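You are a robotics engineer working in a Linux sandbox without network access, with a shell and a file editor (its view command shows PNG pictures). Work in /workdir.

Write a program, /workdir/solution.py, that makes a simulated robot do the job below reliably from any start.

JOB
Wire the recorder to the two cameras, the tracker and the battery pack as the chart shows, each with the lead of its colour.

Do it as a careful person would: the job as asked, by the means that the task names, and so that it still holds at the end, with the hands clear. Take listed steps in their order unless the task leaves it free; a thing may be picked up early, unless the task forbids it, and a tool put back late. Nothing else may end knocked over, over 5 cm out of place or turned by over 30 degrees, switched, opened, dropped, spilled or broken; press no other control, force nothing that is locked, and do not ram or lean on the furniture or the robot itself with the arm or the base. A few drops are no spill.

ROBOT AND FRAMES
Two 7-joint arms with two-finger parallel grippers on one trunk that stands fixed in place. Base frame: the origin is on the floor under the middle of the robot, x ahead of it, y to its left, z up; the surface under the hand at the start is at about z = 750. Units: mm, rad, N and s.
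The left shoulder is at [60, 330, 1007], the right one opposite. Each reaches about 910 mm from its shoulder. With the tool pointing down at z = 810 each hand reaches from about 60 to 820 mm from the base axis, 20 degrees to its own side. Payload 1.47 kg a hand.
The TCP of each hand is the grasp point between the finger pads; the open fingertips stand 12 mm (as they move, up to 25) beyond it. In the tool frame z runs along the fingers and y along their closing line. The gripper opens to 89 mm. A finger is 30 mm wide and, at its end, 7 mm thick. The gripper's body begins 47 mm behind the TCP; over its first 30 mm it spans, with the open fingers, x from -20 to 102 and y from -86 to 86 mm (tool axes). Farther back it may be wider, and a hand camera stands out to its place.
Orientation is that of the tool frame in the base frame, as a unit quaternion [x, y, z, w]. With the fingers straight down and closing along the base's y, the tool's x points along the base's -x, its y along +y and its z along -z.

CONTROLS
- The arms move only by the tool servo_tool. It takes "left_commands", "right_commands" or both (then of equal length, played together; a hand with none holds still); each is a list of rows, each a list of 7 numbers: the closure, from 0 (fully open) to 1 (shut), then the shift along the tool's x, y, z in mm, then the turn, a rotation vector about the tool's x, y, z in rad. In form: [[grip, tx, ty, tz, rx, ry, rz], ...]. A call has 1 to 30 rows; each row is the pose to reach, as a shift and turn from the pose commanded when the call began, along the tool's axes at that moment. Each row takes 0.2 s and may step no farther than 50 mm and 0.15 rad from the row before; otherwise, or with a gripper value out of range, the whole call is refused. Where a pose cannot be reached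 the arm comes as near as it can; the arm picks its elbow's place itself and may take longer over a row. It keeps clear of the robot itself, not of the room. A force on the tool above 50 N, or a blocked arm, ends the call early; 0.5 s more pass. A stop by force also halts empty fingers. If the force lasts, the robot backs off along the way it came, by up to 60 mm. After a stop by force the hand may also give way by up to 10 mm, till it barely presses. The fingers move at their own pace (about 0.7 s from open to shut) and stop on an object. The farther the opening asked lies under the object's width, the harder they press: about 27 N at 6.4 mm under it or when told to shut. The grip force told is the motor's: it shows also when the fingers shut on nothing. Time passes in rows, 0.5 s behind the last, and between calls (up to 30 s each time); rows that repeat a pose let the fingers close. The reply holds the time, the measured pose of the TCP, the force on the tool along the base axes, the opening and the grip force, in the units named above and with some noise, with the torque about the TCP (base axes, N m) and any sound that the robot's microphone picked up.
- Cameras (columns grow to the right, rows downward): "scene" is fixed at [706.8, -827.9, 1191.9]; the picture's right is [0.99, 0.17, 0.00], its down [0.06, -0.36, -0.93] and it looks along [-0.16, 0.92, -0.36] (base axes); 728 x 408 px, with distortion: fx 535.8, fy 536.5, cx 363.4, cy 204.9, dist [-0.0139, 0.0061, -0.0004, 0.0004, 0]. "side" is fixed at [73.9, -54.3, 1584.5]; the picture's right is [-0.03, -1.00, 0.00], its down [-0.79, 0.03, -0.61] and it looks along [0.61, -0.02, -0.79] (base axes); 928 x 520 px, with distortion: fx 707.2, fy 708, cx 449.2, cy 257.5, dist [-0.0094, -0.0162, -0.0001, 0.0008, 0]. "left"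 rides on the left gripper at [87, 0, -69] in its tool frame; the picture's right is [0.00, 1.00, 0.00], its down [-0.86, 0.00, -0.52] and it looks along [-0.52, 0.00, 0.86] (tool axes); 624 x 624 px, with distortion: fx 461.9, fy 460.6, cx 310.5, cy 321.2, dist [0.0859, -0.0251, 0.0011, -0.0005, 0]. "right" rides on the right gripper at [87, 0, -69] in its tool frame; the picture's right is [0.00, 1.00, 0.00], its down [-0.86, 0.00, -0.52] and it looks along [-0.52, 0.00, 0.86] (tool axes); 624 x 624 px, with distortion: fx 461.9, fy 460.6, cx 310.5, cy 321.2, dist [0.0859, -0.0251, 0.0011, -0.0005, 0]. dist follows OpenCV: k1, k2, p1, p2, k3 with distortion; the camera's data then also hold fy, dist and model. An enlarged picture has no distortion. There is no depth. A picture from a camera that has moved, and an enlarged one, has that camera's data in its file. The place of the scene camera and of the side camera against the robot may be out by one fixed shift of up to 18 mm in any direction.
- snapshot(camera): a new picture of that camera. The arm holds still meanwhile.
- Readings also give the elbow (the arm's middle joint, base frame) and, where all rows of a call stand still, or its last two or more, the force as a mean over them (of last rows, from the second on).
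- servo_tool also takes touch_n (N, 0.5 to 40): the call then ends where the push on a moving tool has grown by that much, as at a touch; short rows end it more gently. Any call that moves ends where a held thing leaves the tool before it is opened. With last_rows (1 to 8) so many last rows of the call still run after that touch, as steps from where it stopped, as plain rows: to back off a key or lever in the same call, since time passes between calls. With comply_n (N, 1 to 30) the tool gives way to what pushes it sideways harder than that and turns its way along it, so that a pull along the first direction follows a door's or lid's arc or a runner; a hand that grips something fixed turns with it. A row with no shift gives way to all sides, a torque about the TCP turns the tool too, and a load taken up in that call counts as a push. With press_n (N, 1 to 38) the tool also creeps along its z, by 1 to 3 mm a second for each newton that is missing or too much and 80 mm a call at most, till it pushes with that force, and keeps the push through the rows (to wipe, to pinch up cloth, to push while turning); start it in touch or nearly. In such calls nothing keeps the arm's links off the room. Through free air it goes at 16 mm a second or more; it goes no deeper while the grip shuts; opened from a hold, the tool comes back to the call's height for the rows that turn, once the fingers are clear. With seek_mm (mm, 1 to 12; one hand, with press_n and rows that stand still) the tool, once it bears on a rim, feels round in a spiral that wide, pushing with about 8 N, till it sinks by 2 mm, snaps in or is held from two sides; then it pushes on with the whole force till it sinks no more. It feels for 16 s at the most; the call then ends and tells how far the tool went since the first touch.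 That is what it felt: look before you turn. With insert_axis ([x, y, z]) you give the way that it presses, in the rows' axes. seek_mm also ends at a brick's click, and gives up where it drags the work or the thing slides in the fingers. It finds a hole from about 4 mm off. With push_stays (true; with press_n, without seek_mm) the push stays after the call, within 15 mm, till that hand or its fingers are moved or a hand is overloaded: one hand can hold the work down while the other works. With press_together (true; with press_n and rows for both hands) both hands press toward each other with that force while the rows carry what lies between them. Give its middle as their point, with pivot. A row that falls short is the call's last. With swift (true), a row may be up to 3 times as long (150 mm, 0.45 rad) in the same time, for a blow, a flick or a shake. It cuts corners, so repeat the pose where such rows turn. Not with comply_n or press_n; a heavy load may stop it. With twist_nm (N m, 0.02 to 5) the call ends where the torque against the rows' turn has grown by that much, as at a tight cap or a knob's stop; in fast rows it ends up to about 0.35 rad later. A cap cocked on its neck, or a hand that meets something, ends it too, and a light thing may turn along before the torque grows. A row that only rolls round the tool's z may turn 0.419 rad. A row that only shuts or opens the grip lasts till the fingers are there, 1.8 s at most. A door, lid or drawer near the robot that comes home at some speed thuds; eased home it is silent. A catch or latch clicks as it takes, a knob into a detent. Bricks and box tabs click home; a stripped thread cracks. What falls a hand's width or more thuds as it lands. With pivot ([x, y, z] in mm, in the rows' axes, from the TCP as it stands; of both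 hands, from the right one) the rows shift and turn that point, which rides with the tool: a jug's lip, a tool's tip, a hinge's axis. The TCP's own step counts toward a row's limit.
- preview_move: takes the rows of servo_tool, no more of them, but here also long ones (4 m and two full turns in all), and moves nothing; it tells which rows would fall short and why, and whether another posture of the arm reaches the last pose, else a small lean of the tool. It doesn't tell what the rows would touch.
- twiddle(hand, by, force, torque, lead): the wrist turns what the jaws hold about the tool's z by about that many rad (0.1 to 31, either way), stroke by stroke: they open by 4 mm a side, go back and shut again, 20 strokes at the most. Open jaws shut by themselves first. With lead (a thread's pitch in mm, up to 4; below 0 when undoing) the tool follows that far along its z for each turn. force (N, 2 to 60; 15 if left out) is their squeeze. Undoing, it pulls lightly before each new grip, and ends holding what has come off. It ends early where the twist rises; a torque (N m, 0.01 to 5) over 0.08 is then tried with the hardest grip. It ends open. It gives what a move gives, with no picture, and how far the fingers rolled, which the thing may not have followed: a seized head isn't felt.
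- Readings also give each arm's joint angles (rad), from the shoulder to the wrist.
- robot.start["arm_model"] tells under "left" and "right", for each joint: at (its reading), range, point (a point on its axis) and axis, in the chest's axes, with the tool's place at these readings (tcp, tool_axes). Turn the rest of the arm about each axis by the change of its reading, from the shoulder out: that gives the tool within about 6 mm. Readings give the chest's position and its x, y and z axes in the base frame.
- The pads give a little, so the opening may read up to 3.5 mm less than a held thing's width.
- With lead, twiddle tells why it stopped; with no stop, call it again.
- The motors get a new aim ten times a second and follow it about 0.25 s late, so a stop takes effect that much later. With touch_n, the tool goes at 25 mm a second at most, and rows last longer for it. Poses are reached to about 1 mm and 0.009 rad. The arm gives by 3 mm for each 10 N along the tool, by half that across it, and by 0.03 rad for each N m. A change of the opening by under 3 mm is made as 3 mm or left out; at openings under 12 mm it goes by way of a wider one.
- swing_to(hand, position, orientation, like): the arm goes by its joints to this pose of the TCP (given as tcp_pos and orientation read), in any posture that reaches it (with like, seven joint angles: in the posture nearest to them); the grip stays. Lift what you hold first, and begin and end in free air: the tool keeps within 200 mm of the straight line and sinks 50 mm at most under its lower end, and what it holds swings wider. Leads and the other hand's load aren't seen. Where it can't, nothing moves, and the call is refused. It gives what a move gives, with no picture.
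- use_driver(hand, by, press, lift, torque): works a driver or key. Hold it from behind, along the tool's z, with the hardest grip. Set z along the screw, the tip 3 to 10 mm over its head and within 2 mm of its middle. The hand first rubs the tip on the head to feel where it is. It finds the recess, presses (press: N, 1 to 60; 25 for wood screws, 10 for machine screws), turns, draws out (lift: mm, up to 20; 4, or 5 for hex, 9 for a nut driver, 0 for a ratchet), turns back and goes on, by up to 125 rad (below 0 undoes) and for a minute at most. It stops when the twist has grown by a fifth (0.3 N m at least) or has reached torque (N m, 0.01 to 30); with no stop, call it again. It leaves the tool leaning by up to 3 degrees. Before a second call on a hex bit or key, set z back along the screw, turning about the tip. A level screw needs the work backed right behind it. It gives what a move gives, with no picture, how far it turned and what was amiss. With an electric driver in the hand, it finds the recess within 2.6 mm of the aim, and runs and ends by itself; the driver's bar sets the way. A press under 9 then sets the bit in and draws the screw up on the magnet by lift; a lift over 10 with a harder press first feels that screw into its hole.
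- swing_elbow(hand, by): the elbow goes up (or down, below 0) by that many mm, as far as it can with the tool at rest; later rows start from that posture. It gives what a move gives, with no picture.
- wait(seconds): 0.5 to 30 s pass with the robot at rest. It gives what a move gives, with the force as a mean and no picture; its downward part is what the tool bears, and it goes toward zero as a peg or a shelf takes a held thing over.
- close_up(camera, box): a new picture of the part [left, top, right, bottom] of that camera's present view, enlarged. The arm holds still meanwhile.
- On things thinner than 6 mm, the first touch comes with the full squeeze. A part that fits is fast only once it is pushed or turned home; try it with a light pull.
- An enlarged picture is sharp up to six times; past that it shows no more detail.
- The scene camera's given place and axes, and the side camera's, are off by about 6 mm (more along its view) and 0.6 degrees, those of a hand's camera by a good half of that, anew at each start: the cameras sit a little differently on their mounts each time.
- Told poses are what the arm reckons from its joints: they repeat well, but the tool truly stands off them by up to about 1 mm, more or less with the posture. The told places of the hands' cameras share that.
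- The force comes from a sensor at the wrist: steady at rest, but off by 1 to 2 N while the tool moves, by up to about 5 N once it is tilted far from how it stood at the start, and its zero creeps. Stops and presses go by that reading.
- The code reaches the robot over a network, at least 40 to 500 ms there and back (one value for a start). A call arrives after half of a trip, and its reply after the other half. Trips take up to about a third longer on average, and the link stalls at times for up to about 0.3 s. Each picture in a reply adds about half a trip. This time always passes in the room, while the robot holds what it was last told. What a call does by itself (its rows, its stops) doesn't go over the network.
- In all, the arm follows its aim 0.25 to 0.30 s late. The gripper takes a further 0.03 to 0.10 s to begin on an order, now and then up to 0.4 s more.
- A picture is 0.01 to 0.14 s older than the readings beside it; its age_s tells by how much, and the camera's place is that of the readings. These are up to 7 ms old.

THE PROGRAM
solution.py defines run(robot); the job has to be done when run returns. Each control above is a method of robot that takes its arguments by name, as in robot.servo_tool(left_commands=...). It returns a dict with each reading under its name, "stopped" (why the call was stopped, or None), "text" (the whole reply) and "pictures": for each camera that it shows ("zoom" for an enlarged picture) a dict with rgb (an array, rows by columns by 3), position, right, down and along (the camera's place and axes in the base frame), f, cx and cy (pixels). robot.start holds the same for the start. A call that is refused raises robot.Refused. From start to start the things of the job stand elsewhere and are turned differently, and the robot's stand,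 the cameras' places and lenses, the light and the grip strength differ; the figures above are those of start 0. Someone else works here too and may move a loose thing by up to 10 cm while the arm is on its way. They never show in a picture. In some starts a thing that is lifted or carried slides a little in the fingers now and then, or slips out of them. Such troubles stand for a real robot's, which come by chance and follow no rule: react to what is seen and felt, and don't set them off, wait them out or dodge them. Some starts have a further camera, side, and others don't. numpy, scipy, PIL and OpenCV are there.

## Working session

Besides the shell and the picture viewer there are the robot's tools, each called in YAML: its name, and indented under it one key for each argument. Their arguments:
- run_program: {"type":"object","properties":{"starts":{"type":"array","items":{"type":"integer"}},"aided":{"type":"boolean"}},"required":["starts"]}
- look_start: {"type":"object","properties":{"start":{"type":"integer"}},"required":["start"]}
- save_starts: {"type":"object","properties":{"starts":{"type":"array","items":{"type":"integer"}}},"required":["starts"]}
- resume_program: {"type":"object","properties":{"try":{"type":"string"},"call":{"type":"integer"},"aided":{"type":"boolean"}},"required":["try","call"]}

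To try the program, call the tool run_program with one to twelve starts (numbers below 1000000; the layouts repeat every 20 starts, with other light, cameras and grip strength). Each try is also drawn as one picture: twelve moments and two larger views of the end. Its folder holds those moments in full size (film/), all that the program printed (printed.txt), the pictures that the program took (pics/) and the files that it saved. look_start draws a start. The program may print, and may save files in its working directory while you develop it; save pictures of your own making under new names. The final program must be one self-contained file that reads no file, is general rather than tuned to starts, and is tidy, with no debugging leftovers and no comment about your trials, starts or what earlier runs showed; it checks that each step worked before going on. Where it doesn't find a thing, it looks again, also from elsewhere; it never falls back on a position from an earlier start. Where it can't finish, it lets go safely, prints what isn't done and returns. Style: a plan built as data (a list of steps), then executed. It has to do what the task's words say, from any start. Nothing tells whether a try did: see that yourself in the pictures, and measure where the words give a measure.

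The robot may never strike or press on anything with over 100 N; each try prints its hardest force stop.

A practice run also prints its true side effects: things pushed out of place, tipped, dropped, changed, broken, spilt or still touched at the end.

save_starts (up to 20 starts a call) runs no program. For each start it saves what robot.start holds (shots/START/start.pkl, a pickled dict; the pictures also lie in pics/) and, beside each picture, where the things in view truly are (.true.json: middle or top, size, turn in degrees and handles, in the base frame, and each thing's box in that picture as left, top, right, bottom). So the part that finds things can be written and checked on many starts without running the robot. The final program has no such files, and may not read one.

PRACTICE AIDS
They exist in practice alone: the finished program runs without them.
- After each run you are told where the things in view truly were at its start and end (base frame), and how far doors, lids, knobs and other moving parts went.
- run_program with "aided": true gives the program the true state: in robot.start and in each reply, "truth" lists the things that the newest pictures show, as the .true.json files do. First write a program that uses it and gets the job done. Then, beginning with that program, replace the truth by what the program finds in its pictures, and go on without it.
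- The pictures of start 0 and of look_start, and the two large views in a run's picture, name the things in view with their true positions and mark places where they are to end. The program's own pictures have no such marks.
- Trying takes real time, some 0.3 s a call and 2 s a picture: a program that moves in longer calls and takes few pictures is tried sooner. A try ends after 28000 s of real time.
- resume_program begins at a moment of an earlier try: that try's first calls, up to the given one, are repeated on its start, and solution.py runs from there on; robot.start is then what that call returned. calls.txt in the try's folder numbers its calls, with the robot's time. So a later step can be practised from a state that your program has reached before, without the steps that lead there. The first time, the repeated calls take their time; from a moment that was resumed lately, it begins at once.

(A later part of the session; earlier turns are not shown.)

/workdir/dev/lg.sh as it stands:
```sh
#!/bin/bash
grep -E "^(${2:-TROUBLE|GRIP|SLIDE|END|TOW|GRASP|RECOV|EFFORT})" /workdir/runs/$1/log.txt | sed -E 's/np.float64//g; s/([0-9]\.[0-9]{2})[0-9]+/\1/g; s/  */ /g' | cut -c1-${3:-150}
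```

```bash
cd /workdir; cat src/40_grasp.py; ls runs/026_start60; grep -n -i "pop" runs/026_start60/printed.txt | cut -c1-300; grep -n -i "pop" runs/026_start60/calls.txt | cut -c1-300; cat dev/ctx.sh; cat dev/dbg.py
```

```text
# ---------------------------------------------------------------- choosing grasps

FINGER_END = 24.7
GRASP_BEHIND = 20
HOVER, OVER_CABLES, LEAST_ROOM = 1.0, 5.0, 1.2
CROWDED = 20
WRIST_TURN = 145
Grasp = namedtuple("Grasp", "place opening cost")


def finger_ends(opening):
    """Points on the ends of both fingers, in the hand's frame."""
    return np.array([(x, side * (opening / 2 + y), -FINGER_END)
                     for x in np.linspace(-15, 15, 9) for side in (-1, 1) for y in (0, 3.5, 7)])


@functools.lru_cache(None)
def hand_shape(opening):
    """Points on the outside of the hand, in the hand's frame: finger tips, fingers, links, knuckles and body."""
    pad = opening / 2
    knuckle = 52 + 0.4 * opening
    outlines = [(height, 15.5, pad + 7) for height in (0, 3.5)]
    outlines += [(height, 16, pad + 13.5) for height in range(7, 70, 4)]
    outlines += [(height, 11, pad + height - 26) for height in range(42, 57, 2)]
    outlines += [(57, 11, y) for y in np.linspace(pad + 31, knuckle, 8)] + [(64, 11, knuckle)]
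    outlines += [(70, 20, y) for y in np.linspace(0, knuckle, 8)] + [(100, 35, 55), (160, 45, 55), (230, 65, 65)]
    points = [(x * depth, side * y, height - FINGER_END) for height, depth, y in outlines
              for x in np.linspace(-1, 1, 7) for side in (-1, 1)]
    return np.array(points + [(x, y, 72 - FINGER_END) for x in (-102, -72, -40) for y in (-17, 17)])


def box_distance(points, low, high):
    beyond = np.maximum(np.array(low) - points, points - np.array(high))
    return np.linalg.norm(np.maximum(beyond, 0), axis=-1) + np.minimum(beyond.max(-1), 0)


def room_at(points, chart, seated):
    """How far the points keep from the rail, the chart and the plugs already in their sockets."""
    boxes = [((a, 0, 0), (b, DEVICE_DEPTH, DEVICE_TOP)) for a, b in DEVICE_SPANS]
    boxes += [((u - 11, 21, 0), (u + 11, 43, 67.5)) for u in (85, 365)]
    boxes += [((-38, 4, -5), (488, 45.5, 3))]
    boxes += [((s.u - 9, -BODY - 2 * BOOT, SOCKET_Z - 8), (s.u + 9, 0, SOCKET_Z + 8)) for s in seated]
    dome = np.linalg.norm(points - [0, 32, DEVICE_TOP], axis=-1) - 14
    return min(dome.min(), chart.into(points)[:, 2].min() - 4,
               *(box_distance(points, *box).min() for box in boxes))


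def hand_over(point, angles, opening, aside, height):
    """The hand's place that has its fingers around a point, and so high above the table."""
    axes = axes_of(angles)
    z = height - (finger_ends(opening) @ axes[2]).min()
    return Frame(point + axes[:, 2] * (z - point[2]) / axes[2, 2] + aside * axes[:, 1], axes)


class GraspChooser:
    """Tries leans and openings for a grasp, against the reach, the fixed things and the other leads."""

    def __init__(self, arms, table, chart, seated):
        self.arms, self.table, self.chart, self.seated = arms, table, chart, seated
        self.clutter = {}
        for colour in COLOURS:
            self.clutter[colour, HOVER] = others = table.besides(colour)
            self.clutter[colour, OVER_CABLES] = cv2.morphologyEx(others, cv2.MORPH_OPEN, np.ones((7, 7)))

    def crowding(self, colour, place, opening, height):
        """The cost of the fingers coming down on other leads, and of closing on them."""
        cost = 0
        for widths in ((opening + 3, opening), (opening - 6, opening - 14, 4)):
            swept = place.out(np.concatenate([finger_ends(max(width, 0)) for width in widths]))
            touched = np.count_nonzero(self.clutter[colour, height][self.table.cell(swept)] > 0.5)
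            cost += (2 * CROWDED + touched) * (touched > 1)
        return cost

    def best(self, hand, colour, point, heading, leans, gaps, highest):
        """The cheapest grasp; a gap is an opening, a shift aside, the finger tips' height and a cost."""
        if turn_between(heading, self.arms.easy_heading(hand, point)) > WRIST_TURN:
            return None
        grasps = []
        for (pitch, roll), (opening, aside, height, cost) in itertools.product(leans, gaps):
            place = hand_over(point, (heading, pitch, roll), opening, aside, height)
            if self.arms.spare_reach(hand, place) < 0 or place.out(-FINGER_END * UP)[2] > max(highest, height + 0.1):
                continue
            room = room_at(place.out(hand_shape(opening)), self.chart, self.seated)
            if room >= LEAST_ROOM:
                cost += 4 * abs(roll) + 0.6 * abs(pitch) + 3 * max(0.0, 4 - room) - 0.3 * opening
                grasps.append(Grasp(place, opening, cost + self.crowding(colour, place, opening, height)))
        return min(grasps, key=lambda grasp: grasp.cost, default=None)

    def for_plug(self, hand, plug, backwards):
        """A grasp on a plug's body; backwards, the camera stands over the nose instead of the cable."""
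        leans = [(pitch, roll) for pitch in (0, -8, 8, -16, 16) for roll in (0, -4, 4, -8, 8, -12, 12)]
        gaps = [(plug.across + more, aside, HOVER, 2 * abs(aside))
                for more, aside in ((11, 0), (6, 0), (7, -2), (7, 2))]
        gaps.append((plug.across + 8, 0, OVER_CABLES, CROWDED + 10))
        return self.best(hand, plug.colour, plug.frame.out([-GRASP_BEHIND, 0, 0]),
                         plug.heading + 180 * backwards, leans, gaps, plug.tall - 5)

    def pinch_at(self, hand, colour, lead, point, heading, at_plug):
        """A pinch across whatever part of a lead lies at a point."""
        if turn_between(heading, self.arms.easy_heading(hand, point)) > 90:
            heading += 180
        frame = pose(point, heading)
        x, y, _ = frame.into(lead).T
        between = y[(abs(x) < 16) & (abs(y) < 20)]
        gaps = [(round(np.ptp(between) + more), 0, height, height)
                for more in (8, 13) for height in (HOVER, OVER_CABLES)[:1 + at_plug]]
        return self.best(hand, colour, frame.out([0, (between.min() + between.max()) / 2, 0]), heading,
                         [(0, 0), (0, -4), (0, 4)], gaps, 5 if at_plug else 2.5)

    def for_dragging(self, hand, colour, plugs, near, tried):
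        """A pinch on a lead, as close to a point as there is room for; the gaps between the devices give room."""
        lead = self.table.lead(colour)
        spots = []
        for point in lead[np.argsort(np.linalg.norm(lead - near, axis=1))][:1600:24]:
            around = lead[np.linalg.norm(lead - point, axis=1) < 22]
            if len(around) > 100:
                spots.append((point, heading_of(np.linalg.svd(around - around.mean(0), False)[2][0])))
        for (_, first), (second, _) in zip(DEVICE_SPANS, DEVICE_SPANS[1:]):
            middle = (first + second) / 2
            spots += [(np.r_[middle, point[1:]], 180) for point in lead[abs(lead[:, 0] - middle) < 11][::40]]
        grasps = []
        for point, heading in spots:
            at_plug = any(np.linalg.norm(plug.middle - point) < 26 for plug in plugs)
            grasp = self.pinch_at(hand, colour, lead, point, heading, at_plug)
            if grasp:
                repeats = sum(np.linalg.norm((point - spot)[:2]) < 15 for spot in tried)
                grasps.append(grasp._replace(cost=grasp.cost + 0.2 * np.linalg.norm(point - near) + 25 * repeats))
        return min(grasps, key=lambda grasp: grasp.cost, default=None)
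cal.pkl
calls.txt
film
film.png
log.txt
pics
printed.txt
solution.py
#!/bin/bash
# ctx.sh RUN PATTERN BEFORE AFTER [WIDTH]
grep -vE '^PUSH|shift<push_in|^     T $|rest<look_from|look_from<.*camera|look_in_hand<' /workdir/runs/$1/log.txt | sed -E 's/np.float64//g; s/([0-9]\.[0-9]{1})[0-9]+/\1/g; s/  */ /g; s/ q\[[^]]*\] e\[[^]]*\]//g; s/try_move<(move<)?//' | grep -E -m${6:-1} -B$3 -A$4 "$2" | cut -c1-${5:-200}


# ======== development wrapper (not part of the final program)
import pickle as _pk, time as _time, sys as _sys
np.set_printoptions(precision=2, suppress=True, linewidth=200)
_TRUE = pose((399.3, 24.2, 750), -45)
_log = open('log.txt', 'w', buffering=1)
def LOG(*a): _b.print(*a, file=_log)
def _f(a, n=1): return '[' + ' '.join(f'{x:.{n}f}' for x in np.ravel(a)) + ']'
class Spy:
    def __init__(s, robot): s.r = robot; s.start = robot.start; s.Refused = robot.Refused; s.n = 0; s.truth = None; s.last = robot.start
    seen = set()
    def changed(s, t):
        k = (t['name'], *np.round(t['centre']), round(t['yaw']), round(t['tilt'])); new = k not in s.seen; s.seen.add(k); return new
    def __getattr__(s, name):
        def call(**kw):
            f = _sys._getframe(1); who = []
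            while f and f.f_code.co_name not in ('run', '_run', '<module>'):
                if f.f_code.co_name not in ('play', '<lambda>', '<listcomp>'): who.append(f.f_code.co_name)
                f = f.f_back
            r = getattr(s.r, name)(**kw); s.n += 1
            for fault in s.faults:
                if name == 'servo_tool' and fault[0] in who[:3] and who[0] == 'try_move':
                    fault[1] -= 1
                    if fault[1] == 0:
                        LOG('FAULT', fault)
                        for g in (0.6, 1.0): r = s.r.servo_tool(**{h + '_commands': [[g, 0, 0, 0, 0, 0, 0]] for h in HANDS if h[0] in fault[2]})
                        if 'left_commands' not in kw or 'right_commands' not in kw: pass
            opts = {k: v for k, v in kw.items() if not k.endswith('_commands')}
            hands = [h for h in HANDS if h + '_commands' in kw]
            line = f"{s.n} {'<'.join(who[:3])} {opts or ''}"
            if 'left_tcp_pos' in r:
                s.last = r
                line = f"{r['time_s']:.0f}s " + line
                for h in hands or HANDS:
                    p = _TRUE.inverse() * Frame(r[h + '_tcp_pos'], Rotation.from_quat(r[h + '_orientation']).as_matrix() @ TOOL_TO_HAND)
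                    line += f" | {h[0].upper()} {_f(p.origin)} {_f(angles_of(p.axes))} F{_f(np.array(r[h + '_contact_force']) @ _TRUE.axes)} w{r[h + '_gripper_width']}/{r[h + '_finger_force']:.0f} q{_f(r[h + '_joint angles'][5:])} e{_f(_TRUE.into(r[h + '_elbow']), 0)}"
                extra = [l for l in r['text'].split('\n') if not l.startswith(('time_s', 'left_', 'right_', 'chest', 'left joints', 'right joints', 'truth'))]
                if extra: line += ' || ' + ' / '.join(extra)
            LOG(line)
            if r.get('truth') and r.get('pictures'):
                s.truth = r['truth']['things'] if isinstance(r['truth'], dict) else r['truth']
                LOG('     T', '; '.join(f"{t['name'][0]} {_f(_TRUE.into(t['centre']))} {(t['yaw'] + 135) % 360:.0f} t{t['tilt']:.0f}" for t in s.truth if t['name'].endswith('plug') and s.changed(t)))
            return r
        return call
import builtins as _b
def print(*a):
    if a[0].startswith(('Planning', 'All', 'Not', 'real')): _b.print(*a)
_run = run
FAULTS = {
    60: [('take_second', 2, 'l'), ('carry', 10, 'l')],
    63: [('carry', 1, 'l'), ('carry', 11, 'r')],
    64: [('carry', 2, 'lr'), ('find_socket', 7, 'r')],
    65: [('find_socket', 3, 'r'), ('carry', 11, 'l')],
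    66: [('find_socket', 1, 'l'), ('take_second', 9, 'l')],
    68: [('carry', 3, 'r'), ('find_socket', 15, 'r')],
    70: [('carry', 4, 'lr'), ('take_second', 7, 'l')],
    73: [('carry', 2, 'l'), ('find_socket', 11, 'r')],
}
def run(robot):
    t0 = _time.time(); spy = Spy(robot)
    import os; spy.faults = [list(f) for f in FAULTS.get(int(os.getcwd().split('start')[-1]), [])]
    _run(spy)
    print('real', round(_time.time() - t0), 'calls', spy.n)
```

```bash
cd /workdir; cat src/30_leads.py
```

```text
# ---------------------------------------------------------------- the chart, the leads and their plugs

COLOURS = ("red", "green", "blue", "yellow")
CHART_LEAN = 27


def ramp(value, middle, width):
    return np.clip((value - middle) / width + 0.5, 0, 1)


def hues(view):
    """Redness and blueness against green, as log ratios, so that shade does not matter."""
    logs = np.log(cv2.GaussianBlur(view.rgb.astype(np.float32), (0, 0), 0.7) + 0.26 * view.darkest)
    return logs[..., 0] - logs[..., 1], logs[..., 2] - logs[..., 1]


def colour_maps(view):
    """For each pixel, how far (0 to 1) it has each lead's colour. Wood, grey and glare share one tint."""
    if view.colours is None:
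        red, blue = hues(view)
        tint = -blue - 2 * red
        tint -= np.clip(np.median(tint), -0.15, 0.15)
        lit = ramp(cv2.GaussianBlur(view.rgb, (0, 0), 1.0).max(-1), view.darkest, 0.42 * view.darkest)
        view.colours = np.stack([
            ramp(-tint, 0.45, 0.4),
            ramp(tint, 0.48, 0.4) * ramp(-red, 0.14, 0.1) * ramp(-blue, -0.05, 0.1),
            ramp(blue - red, 0.42, 0.3) * ramp(blue, 0.12, 0.1),
            ramp(tint, 0.28, 0.25) * ramp(red, -0.08, 0.08) * ramp(-blue, 0.3, 0.2)], -1) * lit[..., None]
    return view.colours


def behind_devices(view, points):
    """Which points the devices hide from the camera."""
    camera, hidden = view.frame.origin, False
    for z in np.linspace(10, DEVICE_TOP + 2, 7):
        part = (z - points[..., 2]) / (camera[2] - points[..., 2])
        u, v = (points[..., k] + part * (camera[k] - points[..., k]) for k in (0, 1))
        hidden = hidden | ((part > 0) & (v > 1) & (v < DEVICE_DEPTH - 1)
                           & np.any([(u > a) & (u < b) for a, b in DEVICE_SPANS], axis=0))
    return hidden


def find_chart(view):
    """The chart's frame: its origin on the foot line, x along that line and z out of its face."""
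    paleness = np.minimum(hues(view)[1], 0)
    strip = grid((-130, 131), (-130, 130), 0, 1.0)[:, ::10]
    best = (0.1, None)
    for yaw in np.arange(-24, 24.1, 1.0):
        across = pose((190, 300, 0), yaw)
        values, inside = view.sample(across.out(strip), paleness)
        step = np.r_[np.linspace(0.2, 1, 9), 0, -np.linspace(1, 0.2, 9)]
        profile = ndimage.median_filter(values, (41, 1), mode="nearest").mean(1)
        rise = np.convolve(profile, step / step[:9].sum(), "same") \
            * ndimage.minimum_filter1d(inside.all(1), len(step), mode="constant")
        if rise.max() > best[0]:
            best = rise.max(), pose(across.out(strip[rise.argmax(), 13]), yaw, 0, 90 - CHART_LEAN)
    return best[1]


def read_chart(view, chart):
    """The colour of each socket's plug symbol, from left to right, or None if that is not plain."""
    maps, inside = view.sample(chart.out(grid((-350, 350), (60, 290), 0, 1.0)), colour_maps(view))
    symbols = []
    for k, colour in enumerate(COLOURS):
        thick = ndimage.binary_opening((maps[..., k] > 0.5) & inside, np.ones((10, 8)))
        labels, count = ndimage.label(thick)
        if count != 2:
            return None
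        symbols += [(col, colour) for _, col in ndimage.center_of_mass(thick, labels, [1, 2])]
    return [colour for _, colour in sorted(symbols)]


class TableMap:
    """The lead colours on the table top, at one pixel a millimetre, put together from some views."""

    def __init__(self, views, chart, area=((-120, 570), (-230, 340))):
        self.views, self.chart, self.points = [], chart, grid(*area, 5, 1.0)
        self.corner = self.points[0, 0, :2]
        self.maps = np.zeros(self.points.shape[:2] + (len(COLOURS),), np.float32)
        self.source = np.full(self.points.shape[:2], -1)
        self.distance = np.full(self.source.shape, np.inf)
        for view in views:
            self.add(view)

    def add(self, view, slack=0):
        """Take from a view what it shows from nearer by, give or take the slack."""
        maps, inside = view.sample(self.points, colour_maps(view))
        distance = np.linalg.norm(self.points - view.frame.origin, axis=-1)
        better = inside & view.past_fingers(self.points) & ~behind_devices(view, self.points) \
            & (self.chart.into(self.points)[..., 2] > 0) & (distance < self.distance + slack)
        self.maps[better], self.source[better], self.distance[better] = maps[better], len(self.views), distance[better]
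        self.views.append(view)

    def cell(self, points):
        cells = np.round(np.asarray(points)[..., :2] - self.corner).astype(int)
        rows, cols = self.source.shape
        return np.clip(cells[..., 1], 0, rows - 1), np.clip(cells[..., 0], 0, cols - 1)

    def view_of(self, point):
        return self.views[self.source[self.cell(point)]]

    def of(self, colour):
        return self.maps[..., COLOURS.index(colour)]

    def besides(self, colour):
        return np.delete(self.maps, COLOURS.index(colour), -1).max(-1)

    def plugs(self, colour, kinds, seated):
        """The plugs of that colour that lie on the table, each as it fits each of the kinds."""
        own = self.of(colour)
        thick = cv2.GaussianBlur(own, (0, 0), 5)
        window = grid((-36, 37), (-36, 37), 0, 1.0)
        found = []
        for _ in range(4):
            row, col = np.unravel_index(thick.argmax(), thick.shape)
            if thick[row, col] < 0.5:
                break
            cv2.circle(thick, (int(col), int(row)), 22, 0, -1)
            patch = cv2.getRectSubPix(own, (89, 89), (float(col), float(row)))
            trials = []
            for heading in range(0, 360, 8):
                x, y, _ = np.moveaxis(pose((0, 0, 0), heading).into(window), -1, 0)
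                shape = (abs(x) < 14) & (abs(y) < 7) | (x < 0) & (x > -32) & (abs(y) < 3)
                around = (abs(x) < 32) & (abs(y) < 13) & ~shape
                score = cv2.matchTemplate(patch, (shape - 0.6 * around).astype(np.float32), cv2.TM_CCORR)
                _, best, _, at = cv2.minMaxLoc(score)
                trials.append((best, heading, at))
            _, heading, at = max(trials)
            middle = self.points[row, col] + [at[0] - 8, at[1] - 8, 0]
            view = self.view_of(self.points[row, col])
            if any(np.linalg.norm(view.at_height(middle, SOCKET_Z) - [s.u, -BODY / 2, SOCKET_Z]) < 14 for s in seated):
                continue
            guess = pose(middle + BODY / 2 * toward(heading), heading)
            fits = {kind: lying_plug(view, colour, kind, guess) for kind in set(kinds)}
            plug = min(fits.values(), key=lambda plug: plug.misfit)
            if plug.misfit < 0.3 and all(np.linalg.norm(plug.middle - other[plug.kind].middle) > 10 for other in found):
                found.append(fits)
        return found

    def lead(self, colour):
        """The points that show a lead, without stray specks of its colour."""
        labels, _ = ndimage.label(self.of(colour) > 0.5, np.ones((3, 3)))
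        return self.points[(labels > 0) & (np.bincount(labels.ravel())[labels] > 40)]

    def covers(self, colour, first, second):
        """The other leads that lie on a cable between two points, each with the least u at which it does."""
        own, others = cv2.GaussianBlur(self.of(colour), (0, 0), 1.2), self.besides(colour)
        gap = np.where(cv2.dilate(others, np.ones((3, 3))) > 0.4, 0.25, np.where(self.source < 0, 0.12, 0.02))
        cost = (1 / np.maximum(own ** 2, gap)).ravel()
        index = np.arange(cost.size).reshape(own.shape)
        pairs = [(index[:, :-1], index[:, 1:], 1), (index[:-1], index[1:], 1),
                 (index[:-1, :-1], index[1:, 1:], 1.414), (index[:-1, 1:], index[1:, :-1], 1.414)]
        a, b = (np.concatenate([pair[k].ravel() for pair in pairs]) for k in (0, 1))
        lengths = np.concatenate([np.full(pair[0].size, pair[2]) for pair in pairs])
        graph = sparse.csr_matrix((lengths * (cost[a] + cost[b]), (a, b)), shape=(cost.size,) * 2)
        before = dijkstra(graph, False, index[self.cell(second)], return_predecessors=True)[1]
        chain = [index[self.cell(first)]]
        while before[chain[-1]] >= 0:
            chain.append(before[chain[-1]])
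        shown, u = self.maps.reshape(-1, len(COLOURS))[chain], self.points[..., 0].ravel()[chain]
        covered = (shown.T > 0.4) & (shown[:, COLOURS.index(colour)] < 0.3)
        return {other: u[where].min() for other, where in zip(COLOURS, covered) if where.sum() > 1}


class Plug:
    """A plug; its frame sits in the middle of the body's front face, with x along the nose."""

    def __init__(self, colour, kind, frame, on_side=False, misfit=0.0):
        self.colour, self.kind, self.frame, self.on_side, self.misfit = colour, kind, frame, on_side, misfit
        self.tip, self.middle, self.tail = frame.out([[x, 0, 0] for x in (kind.nose, -BODY / 2, -BODY - BOOT)])
        self.heading = heading_of(frame.axes[:, 0])
        self.across, self.tall = (kind.height, kind.width) if on_side else (kind.width, kind.height)

    def at(self, frame, misfit=0.0):
        return Plug(self.colour, self.kind, frame, self.on_side, misfit)


def box_corners(*spans):
    return np.array(list(itertools.product(*spans)), float)


def plug_parts(plug, rounding=2.0):
    """Point clouds whose hulls are the body, the boot and the first bit of cable."""
    ball = np.array([unit(p) for p in box_corners(*[(-1, 0, 1)] * 3) if p.any()])
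    corners = box_corners(*[(-1, 1)] * 3) * (np.array([BODY, plug.across, plug.tall]) / 2 - rounding)
    body = (corners[:, None] + rounding * ball).reshape(-1, 3) - [BODY / 2, 0, 0]
    turn = np.linspace(0, 2 * np.pi, 12, endpoint=False)

    def ring(x, radius):
        return np.stack([np.full(12, x), radius * np.cos(turn), radius * np.sin(turn)], -1)

    return [body, np.r_[ring(-BODY, 3.6), ring(-BODY - BOOT, 2.6)],
            np.r_[ring(-BODY - BOOT, CABLE_RADIUS), ring(-BODY - BOOT - 8, CABLE_RADIUS)]]


def outside(view, cloud, pixels):
    """How far, in pixels, each pixel lies outside the outline of a convex part."""
    projected = view.project(cloud)
    corners = projected[cv2.convexHull(projected.astype(np.float32), returnPoints=False).ravel()]
    edges = np.roll(corners, -1, 0) - corners
    normals = np.stack([edges[:, 1], -edges[:, 0]], -1) / (np.linalg.norm(edges, axis=1)[:, None] + 1e-9)
    return (pixels @ normals.T - (corners * normals).sum(1)).max(1)


def fit_outline(view, plug, spreads, held=False):
    """The plug, nudged along the axes that have a spread until its outline fits the patch of its colour.

    The pads mirror a held plug, so only the strip between them counts then."""
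    maps, parts, index = colour_maps(view), plug_parts(plug), COLOURS.index(plug.colour)
    own, others = maps[..., index], np.delete(maps, index, -1).max(-1)
    section = np.array([1, plug.across / 2, plug.tall / 2])
    nose = box_corners((0, plug.kind.nose), (-0.84, 0.84), (-0.66, 0.66)) * section
    strip = box_corners((-BODY - BOOT - 4, 8), (-0.8, 0.8), (-1, 1)) * section
    scale, free = view.scale_at(plug.middle), np.flatnonzero(spreads)

    def placed(values):
        change = np.zeros(6)
        change[free] = values[:-1]
        return plug.frame.nudged(change)

    def outline(frame, pixels):
        return np.min([outside(view, frame.out(part), pixels) for part in parts], axis=0)

    values, misfit = np.zeros(len(free) + 1), 1.0
    for blur in np.maximum(0.8, scale * np.array([2.5, 0.8, 0.2] if held else [1.5, 0.2])):
        frame = placed(values)
        shown = view.project(frame.out(np.r_[parts[0], parts[1]]))
        low = np.maximum(shown.min(0) - 4 * blur - scale, 0)
        high = np.minimum(shown.max(0) + 4 * blur + scale, np.array(own.shape[::-1]) - 1)
        if (high - low).min() < 4:
            return plug.at(frame, 1.0)
        stride = max(1, int(blur * 0.8))
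        pixels = grid((int(low[0]), high[0]), (int(low[1]), high[1]), 0, stride)[..., :2].reshape(-1, 2)
        pixels = pixels[abs(outline(frame, pixels)) < 3 * blur + scale]
        cells = tuple(pixels.astype(int).T[::-1])
        weight = 1 - cv2.GaussianBlur(others, (0, 0), blur)[cells]
        if frame.into(view.frame.origin)[0] > 0:
            weight = weight * ramp(outside(view, frame.out(nose), pixels), blur, 2 * blur)
        if held:
            weight = weight * (outside(view, frame.out(strip), pixels) < 0)
        seen = cv2.GaussianBlur(own, (0, 0), blur * 0.7)[cells]
        if weight.sum() < 20:
            return plug.at(frame, 1.0)
        weight *= 40 / np.sqrt(len(pixels))

        def errors(values):
            inside = 0.5 - 0.5 * np.tanh((outline(placed(values), pixels) - values[-1]) / blur)
            return np.r_[weight * (inside - seen), values / np.r_[np.array(spreads)[free], 0.3]]

        fit = least_squares(lambda shifted: errors(shifted - 10), values + 10, diff_step=1e-3, xtol=1e-3, max_nfev=20)
        values = fit.x - 10
        misfit = np.sqrt((fit.fun[:-len(values)] ** 2).sum() / (weight ** 2).sum())
    return plug.at(placed(values), misfit)


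def doubt(plug):
    return plug.misfit * (1.5 if plug.on_side else 1)


def lying_plug(view, colour, kind, guess):
    """The plug, flat or on its side, that best fits the picture near the guess."""
    plugs = [Plug(colour, kind, guess, on_side) for on_side in {False, kind is not BARREL}]
    plugs = [plug.at(Frame(view.at_height(guess.origin, plug.tall / 2), guess.axes)) for plug in plugs]
    return min((fit_outline(view, plug, [10, 10, 0, 0, 0, 30]) for plug in plugs), key=doubt)


def seen_in_socket(view, socket, colour):
    """Whether the picture shows a plug of that colour in the socket."""
    plug = Plug(colour, socket.kind, pose((socket.u, 0, SOCKET_Z), 90))
    fitted = fit_outline(view, plug, [5, 2, 0, 0, 0, 3])
    LOG('SOCKET', socket.name, fitted.frame.origin, fitted.heading, fitted.misfit)  #dev
    return fitted.misfit < 0.45 and np.linalg.norm(fitted.frame.origin - plug.frame.origin) < 6
```

```bash
cd /workdir; grep -n -i -o ".\{0,200\}pop.\{0,100\}" runs/026_start60/log.txt | cut -c1-500; grep -h -o -i "sound[^/]*" runs/02*/log.txt | sort | uniq -c | sort -rn | head; grep -h -o "||.*" runs/026_start60/log.txt | sed -E 's/[0-9.]+//g' | sort | uniq -c | sort -rn | head -20
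```

```text
260:320s 159 shift<push_in<find_socket  | L [0.0 -45.4 57.4] [90.2 8.2 0.1] F[-0.2 0.1 -0.2] w16.0/28 q[1.1 -0.7] e[-319 146 460] || heard: pop
      9 || heard: snap
      2 || stopped in row  (right hand): the force on the tool changed by as much as was asked; the commanded pose now lies on the row's line, as far along as the tool got
      1 || stopped in row  (left hand): the force on the tool changed by as much as was asked; the commanded pose now lies on the row's line, as far along as the tool got
      1 || heard: pop
```

```bash
cd /workdir; dev/lg.sh 026_start60 'STEP|TROUBLE|FAULT|SEEN|GRASP|GRIP|SLIDE|END|TOW|SOCKET' 150 | tail -n 150
```

```text
SEEN yellow network False [218.14 155.17 7. ] 26.84 0.08
GRASP [211.44 151.78 25.7 ] [-153.16 -0. 0. ] 27 -8.1
GRIP right network 16.0 [-19.43 -0. -18.52] -0.8 0.15 [180. -0.11 -0.02]
STEP carry it over the rail
STEP plug it into the tracker socket
SLIDE left [-0.11 -0.49 -1.19 -0.41 0.45] 0.14 
END False False [-0.53 7.13 36.34] [-2.68 2.27 1.9 ]
END False False [-0.36 13.38 36.53] [-2.32 8.14 4.3 ]
END False False [ 0.02 1.74 34.88] [-0.21 -0.21 0.3 ]
END True True [-0.69 13.28 36.21] [1. 4.1 1.9]
STEP plug it into the recorder NET socket
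SLIDE right [-0.77 -0.04 -0.88 -3.58 0.85] 0.13 taken
END True True [164.32 15.25 35.72] [ 0.22 8.13 -5.3 ]
STEP check the sockets and look over the table
SOCKET tracker [-0.02 0.73 35. ] 90.35 0.10
SOCKET recorder NET [165.73 0.26 35. ] 89.05 0.14
STEP lay the red lead ready
GRASP [42.5 62.5 29.7] [180. -0. 0.] 32 5.14
SOCKET tracker [ 0.01 0.7 35. ] 90.35 0.10
SOCKET recorder NET [166.01 0.45 35. ] 88.92 0.15
STEP take one of its plugs
SEEN red USB-A False [ 62.62 133.14 5.5 ] -179.03 0.08
GRASP [ 68.12 133.24 25.7 ] [-179.03 -0. 0. ] 28 -8.4
GRIP left USB-A 17.3 [ 19.53 0. -20.21] -1.3 0.11 [0. 0.21 0.09]
STEP take its other plug
TOW [441.01 108.47 5. ] [311.51 119.8 5. ] 175
SEEN red USB-C False [311.54 121.08 5. ] -6.35 0.06
SEEN red USB-C False [311.65 120.89 5. ] -6.33 0.06
GRASP [307.68 121.33 25.7 ] [173.67 -0. 0. ] 25 -7.5
GRIP right USB-C 14.1 [-19.69 -0. -20.64] -0.6 0.13 [180. 0.1 0.05]
STEP carry it over the rail
STEP plug it into the recorder CAM A socket
SLIDE left [-1.46 -0.32 -0.33 -0.81 -0.31] 0.12 
END True True [204.49 9.26 36.16] [-2.26 2.27 0.1 ]
STEP plug it into the camera A socket
SLIDE right [-0.46 -0.05 -0.23 -2.34 0.63] 0.11 
END True True [364.31 7.89 35.92] [ 2.91 6.71 -1.5 ]
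STEP check the sockets and look over the table
SOCKET recorder CAM A [205.23 2.64 35. ] 90.22 0.19
SOCKET camera A [365.57 4.05 35. ] 90.08 0.19
SOCKET tracker [-0.06 0.82 35. ] 90.25 0.11
SOCKET recorder NET [165.98 0.16 35. ] 88.78 0.13
STEP lay the blue lead ready
GRASP [137.81 188.52 29.7 ] [-160.01 -0. 0. ] 29 -3.58
SOCKET recorder CAM A [204.95 2.66 35. ] 90.42 0.19
SOCKET camera A [365.64 4.14 35. ] 90.21 0.20
SOCKET tracker [-0.07 0.54 35. ] 90.20 0.10
SOCKET recorder NET [165.68 -0.17 35. ] 88.89 0.14
STEP take one of its plugs
SEEN blue USB-A False [136.81 134.43 5.5 ] -3.44 0.08
GRASP [131.32 134.76 25.7 ] [176.55 -0. 0. ] 28 -8.4
GRIP right USB-A 17.3 [-19.84 0. -20.8 ] -0.4 0.13 [180. -0.36 -0.04]
STEP take its other plug
TOW [ 34. 115. 0.] [ 53.92 113.26 0. ] -5
SEEN blue USB-C False [ 53.12 119.18 5. ] 168.26 0.11
SEEN blue USB-C False [ 53.09 119.25 5. ] 168.18 0.11
GRASP [ 57. 118.43 25.7 ] [168.19 -0. 0. ] 25 -7.5
GRIP left USB-C 14.1 [ 19.19 0. -20.73] -1.1 0.32 [-0. 0.16 -0.3 ]
STEP carry it over the rail
FAULT ['carry', 0, 'l']
TROUBLE the blue plug slipped out of the left hand
STEP take its other plug
TOW [ 34. 115. 0.] [ 53.92 113.26 0. ] -5
SEEN blue USB-C False [ 67.67 101.26 5. ] 165.29 0.13
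SEEN blue USB-C False [ 67.82 101.23 5. ] 164.79 0.11
GRASP [ 68.89 102.69 28.83] [164.8 -8. 4. ] 25 16.74
GRIP left USB-C 14.4 [ 20.27 0. -21.13] -1.3 0.27 [-0. 8.33 -3.71]
STEP carry it over the rail
STEP plug it into the camera B socket
SLIDE left [-0.99 -0.75 -1.08 -2.59 -1.05] 0.19 
SEEN blue USB-C True [ 80.52 -47.87 7. ] 123.31 0.19
SEEN blue USB-C True [ 80.66 -47.81 7. ] 123.90 0.10
GRASP [ 82.9 -51.12 25.7 ] [123.9 -0. 0. ] 21 -6.3
SEEN blue USB-C True [ 84.08 -44.9 7. ] 122.88 0.10
GRASP [ 86.25 -48.26 25.7 ] [122.88 -0. 0. ] 21 -6.3
SEEN blue USB-C True [ 88.37 -39.58 7. ] 122.25 0.09
GRASP [ 90.51 -42.96 25.7 ] [122.26 -0. 0. ] 21 -6.3
SEEN blue USB-C True [ 99.56 -32.19 7. ] 116.04 0.09
GRASP [102.58 -38.38 27.55] [116.04 8. 0. ] 21 -1.5
SEEN blue USB-C True [101.5 -30.84 7. ] 113.87 0.10
GRASP [104.29 -37.13 27.55] [113.88 8. 0. ] 21 -1.5
TROUBLE the blue plug could not be gripped
STEP look over the table
SOCKET recorder CAM A [205.21 2.72 35. ] 90.29 0.19
SOCKET camera A [365.3 4.23 35. ] 90.23 0.20
SOCKET tracker [-0.04 0.65 35. ] 90.43 0.10
SOCKET recorder NET [166.1 0.17 35. ] 91.72 0.14
STEP lay the green lead ready
GRASP [ 46.91 177.34 25.7 ] [178.1 -0. 0. ] 26 -5.64
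SOCKET recorder CAM A [205.17 2.78 35. ] 90.19 0.19
SOCKET camera A [365.63 4.07 35. ] 90.25 0.19
SOCKET tracker [-0.23 0.38 35. ] 90.48 0.10
SOCKET recorder NET [166.1 0.04 35. ] 91.80 0.13
STEP take one of its plugs
SEEN green barrel False [ 71.36 128.48 6.5 ] -168.28 0.08
GRASP [ 77.23 129.7 25.7 ] [-168.28 -0. 0. ] 24 -7.19
GRIP left barrel 12.7 [ 19.68 -0. -19.69] -0.8 0.1 [-0. -0.03 0.11]
STEP take its other plug
TOW [438.68 172.58 6.5 ] [259.37 156.89 6.5 ] 185
SEEN green barrel False [248.73 158.15 6.5 ] 4.93 0.07
SEEN green barrel False [248.84 158.09 6.5 ] 4.90 0.08
GRASP [242.86 157.58 25.7 ] [-175.1 -0. 0. ] 24 -7.19
GRIP right barrel 12.7 [-20.42 -0. -19.59] -0.7 0.13 [180. 0.25 -0.03]
STEP carry it over the rail
STEP plug it into the recorder POWER socket
SLIDE left [-0.41 -0.34 -0.79 -0.89 -0.2 ] 0.09 
END True True [284.52 9.88 36. ] [-0.99 1.56 -0.7 ]
STEP plug it into the battery socket
SLIDE right [-0.24 -0.07 -0.45 -2.18 0.47] 0.1 
END True True [449.18 11.28 35.71] [ 2.98 5.09 -3.1 ]
STEP check the sockets and look over the table
SOCKET recorder CAM A [205.08 2.98 35. ] 90.19 0.20
SOCKET camera A [365.27 4.12 35. ] 90.39 0.20
SOCKET recorder POWER [284.66 3.99 35. ] 89.91 0.19
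SOCKET battery [450.15 4.68 35. ] 90.64 0.26
SOCKET tracker [-0.26 0.65 35. ] 90.43 0.11
SOCKET recorder NET [166.02 0.47 35. ] 91.68 0.13
STEP lay the blue lead ready
STEP take one of its plugs
SEEN blue USB-C False [18.59 73.01 5. ] -108.50 0.11
GRASP [20.87 79.81 27.55] [-108.51 8. 0. ] 25 -2.7
GRIP left USB-C 14.1 [ 20.21 -0. -26.2 ] -1.9 0.28 [-0. -7.65 0.03]
STEP take its other plug
TOW [312.58 111.68 5.5 ] [263.34 120.36 5.5 ] 170
SEEN blue USB-A False [264.12 126.55 5.5 ] -16.58 0.11
SEEN blue USB-A False [264.15 126.84 5.5 ] -16.90 0.12
GRASP [258.89 128.44 25.7 ] [163.1 -0. 0. ] 28 -8.4
GRIP right USB-A 17.3 [-20.11 -0. -20.22] -7.0 0.4 [180. 0.45 0.14]
SEEN blue USB-A False [263.49 126.43 5.5 ] -15.42 0.11
GRASP [258.19 127.89 25.7 ] [164.57 -0. 0. ] 28 -8.4
GRIP right USB-A 16.7 [-19.45 0. -20.31] -6.7 0.4 [180. -0.1 -0.06]
SEEN blue USB-A False [263.82 126.69 5.5 ] -14.99 0.11
GRASP [258.51 128.11 25.7 ] [165. -0. 0.] 28 -8.4
GRIP right USB-A 16.7 [-19.86 0. -19.7 ] -6.6 0.4 [180. -0.36 -0.07]
STEP carry it over the rail
STEP plug it into the camera B socket
SLIDE left [-2.83 -0.36 -0.21 -4.27 -0.87] 0.26 taken
END True True [84.17 4. 35.44] [-2.05 1.91 0.4 ]
STEP plug it into the recorder CAM B socket
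SLIDE right [ -0.77 -0.17 -3.03 -20.82 0.75] 0.09 taken
END True True [244.16 10.5 37.13] [ 2.35 7.85 -1.9 ]
STEP check the sockets and look over the table
SOCKET recorder CAM A [205.23 2.69 35. ] 90.17 0.19
SOCKET camera A [365.64 4.34 35. ] 90.24 0.20
SOCKET recorder POWER [284.95 4.11 35. ] 90.02 0.19
SOCKET battery [450.66 4.68 35. ] 90.40 0.25
SOCKET camera B [87.29 -3.19 35. ] 87.01 0.33
SOCKET recorder CAM B [244.57 4.42 35. ] 90.40 0.27
SOCKET tracker [-0.08 0.5 35. ] 90.31 0.11
SOCKET recorder NET [166.11 0.09 35. ] 91.54 0.15
```

```bash
cd /workdir; sed -n 222,275p runs/026_start60/log.txt | sed -E 's/ q\[[^]]*\] e\[[^]]*\]//g' | cut -c1-200; grep -c "heard: pop" runs/02*/log.txt | grep -v ":0"
```

```text
295s 139 shift<push_in<find_socket  | L [1.7 -29.3 58.3] [89.8 8.1 3.9] F[-3.0 2.5 1.8] w16.0/27
END False False [-0.53  7.13 36.34] [-2.68  2.27  1.9 ]
296s 140 shift<push_in<find_socket  | L [2.5 -46.4 59.0] [89.6 7.6 3.7] F[-0.4 0.4 -0.3] w16.0/28
298s 141 try_move<find_socket<plug_in  | L [0.0 -50.1 57.0] [90.2 8.4 -0.1] F[-0.2 0.1 -0.2] w16.0/29
299s 142 shift<push_in<find_socket  | L [1.1 -48.6 57.1] [90.2 8.4 -0.1] F[-0.3 0.1 -0.2] w16.0/28
PUSH [  0.49 -12.12  35.29] [-0.07  0.07  0.  ]
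300s 143 shift<push_in<find_socket  | L [0.4 -46.1 57.0] [90.2 8.4 -0.1] F[-0.3 0.1 -0.1] w16.0/28
PUSH [-0.22 -9.57 35.19] [-0.07  0.07  0.1 ]
301s 144 shift<push_in<find_socket  | L [0.2 -43.8 57.9] [90.2 8.4 -0.1] F[-0.1 0.1 -0.3] w16.0/28
PUSH [-0.43 -7.24 36.09] [ 0.07  0.07 -0.1 ]
302s 145 shift<push_in<find_socket  | L [0.6 -40.7 57.7] [90.2 8.2 -0.2] F[-0.1 0.2 -0.2] w16.0/28
PUSH [ 0.03 -4.18 35.8 ] [0.14 0.14 0.  ]
304s 146 shift<push_in<find_socket  | L [1.3 -38.7 57.7] [90.2 8.4 -0.1] F[0.0 -0.1 0.2] w16.0/28
PUSH [ 0.71 -2.15 35.89] [ 0.21 -0.21  0.4 ]
305s 147 shift<push_in<find_socket  | L [0.7 -35.9 57.5] [90.2 8.4 -0.1] F[-0.2 0.1 -0.2] w16.0/28
PUSH [ 0.08  0.61 35.69] [0. 0. 0.]
306s 148 shift<push_in<find_socket  | L [0.4 -34.7 58.1] [90.2 8.2 -0.2] F[-1.1 -2.1 1.3] w16.0/28
PUSH [-0.24  1.76 36.2 ] [-0.92 -2.19  1.5 ]
307s 149 shift<push_in<find_socket  | L [-0.1 -33.7 58.2] [90.1 8.3 -0.2] F[-1.5 -4.6 1.2] w16.0/28
PUSH [-0.59  2.79 36.37] [-1.28 -4.66  1.4 ]
308s 150 shift<push_in<find_socket  | L [-0.1 -33.6 58.3] [90.0 8.0 -0.1] F[-2.6 -7.7 1.6] w16.0/28
PUSH [-0.61  2.81 36.26] [-2.42 -7.77  1.8 ]
310s 151 shift<push_in<find_socket  | L [-0.3 -33.2 58.6] [89.7 7.6 -0.2] F[0.1 -11.5 -0.4] w16.0/28
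PUSH [-0.58  3.01 36.31] [  0.34 -11.53  -0.2 ]
311s 152 shift<push_in<find_socket  | L [-0.3 -28.8 58.7] [89.7 7.7 -0.0] F[-0.7 -8.8 0.5] w16.0/28
PUSH [-0.61  7.41 36.44] [-0.51 -8.84  0.7 ]
312s 153 shift<push_in<find_socket  | L [-0.4 -28.4 58.8] [89.7 7.5 -0.1] F[0.5 -11.7 -1.0] w16.0/28
PUSH [-0.73  7.78 36.44] [  0.69 -11.74  -0.8 ]
314s 154 shift<push_in<find_socket  | L [-0.4 -27.9 59.0] [89.4 7.2 -0.1] F[1.1 -14.4 -1.4] w16.0/28
PUSH [-0.59  8.2  36.42] [  1.32 -14.5   -1.2 ]
315s 155 shift<push_in<find_socket  | L [-0.5 -27.4 59.1] [89.3 7.1 -0.0] F[0.2 -17.0 -1.4] w16.0/28
PUSH [-0.61  8.66 36.45] [  0.4  -17.11  -1.2 ]
316s 156 shift<push_in<find_socket  | L [-0.6 -27.3 59.2] [89.1 6.9 0.0] F[0.4 -20.3 -0.1] w16.0/28
PUSH [-0.61  8.68 36.49] [  0.53 -20.37   0.1 ]
317s 157 shift<push_in<find_socket  | L [-0.6 -26.9 59.3] [89.0 6.7 0.1] F[-1.4 -24.0 -0.1] w16.0/28
PUSH [-0.63  8.95 36.45] [ -1.24 -24.11   0.1 ]
318s 158 shift<push_in<find_socket  | L [0.8 -23.4 57.9] [90.7 9.1 0.3] F[-2.5 8.2 4.1] w16.0/28 || heard: snap
END False False [-0.36 13.38 36.53] [-2.32  8.14  4.3 ]
320s 159 shift<push_in<find_socket  | L [0.0 -45.4 57.4] [90.2 8.2 0.1] F[-0.2 0.1 -0.2] w16.0/28 || heard: pop
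321s 160 try_move<find_socket<plug_in  | L [1.7 -49.8 57.2] [89.5 7.9 3.6] F[-0.6 0.1 -0.2] w16.0/28
322s 161 shift<push_in<find_socket  | L [1.8 -47.4 56.0] [89.5 7.8 3.7] F[-0.1 0.1 -0.2] w16.0/27
PUSH [ -0.19 -11.04  33.91] [0.5  0.07 0.  ]
323s 162 shift<push_in<find_socket  | L [2.0 -45.5 57.1] [89.6 7.8 3.6] F[-0.2 0.2 -0.1] w16.0/28
PUSH [-0.01 -9.22 34.98] [0.42 0.14 0.1 ]
324s 163 shift<push_in<find_socket  | L [2.0 -42.1 56.1] [89.5 7.8 3.7] F[-0.2 0.1 -0.2] w16.0/28
PUSH [-0.05 -5.81 34.01] [ 0.42 -0.    0.  ]
326s 164 shift<push_in<find_socket  | L [3.0 -40.2 57.2] [89.6 7.8 3.6] F[-0.1 0.2 -0.3] w16.0/28
PUSH [ 1.06 -3.92 35.08] [ 0.57  0.14 -0.1 ]
327s 165 shift<push_in<find_socket  | L [1.1 -37.6 55.8] [89.5 7.8 3.7] F[-0.2 0.1 -0.3] w16.0/28
PUSH [-0.89 -1.28 33.71] [ 0.42 -0.   -0.1 ]
328s 166 shift<push_in<find_socket  | L [2.1 -35.6 57.0] [89.6 7.8 3.6] F[-0.1 0.1 -0.1] w16.0/28
PUSH [ 0.15  0.68 34.88] [0.5  0.07 0.1 ]
329s 167 shift<push_in<find_socket  | L [2.0 -34.6 56.9] [89.6 7.8 3.6] F[-1.1 -2.4 2.0] w16.0/28
PUSH [ 0.01  1.67 34.78] [-0.5  -2.47  2.2 ]
runs/020_start26/log.txt:1
runs/026_start60/log.txt:1
```

```bash
cd /workdir; grep -E "^     T .*b " runs/026_start60/log.txt | tail -n 8 | cut -c1-260; tail -n 30 runs/026_start60/printed.txt | cut -c1-250
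```

```text
     T b [265.8 125.5 85.0] 344 t70
     T b [264.4 125.5 10.0] 345 t69
     T b [265.1 126.2 85.0] 345 t69
     T b [265.1 126.2 10.0] 345 t69
     T b [265.1 126.2 86.0] 345 t69
     T b [325.9 -54.8 105.0] 90 t69; b [85.5 -46.3 71.0] 90 t90
     T b [246.0 -47.0 75.0] 90 t69; b [84.8 -15.9 35.0] 90 t94
     T r [364.8 -15.9 36.0] 90 t91; b [244.6 -14.5 36.0] 90 t90; b [84.8 -15.9 35.0] 90 t93
Planning anew: the blue plug slipped out of the left hand.
Planning anew: the blue plug slipped out of the left hand.
Planning anew: the blue plug could not be gripped.
All four leads are plugged in.
real 1125 calls 832
```

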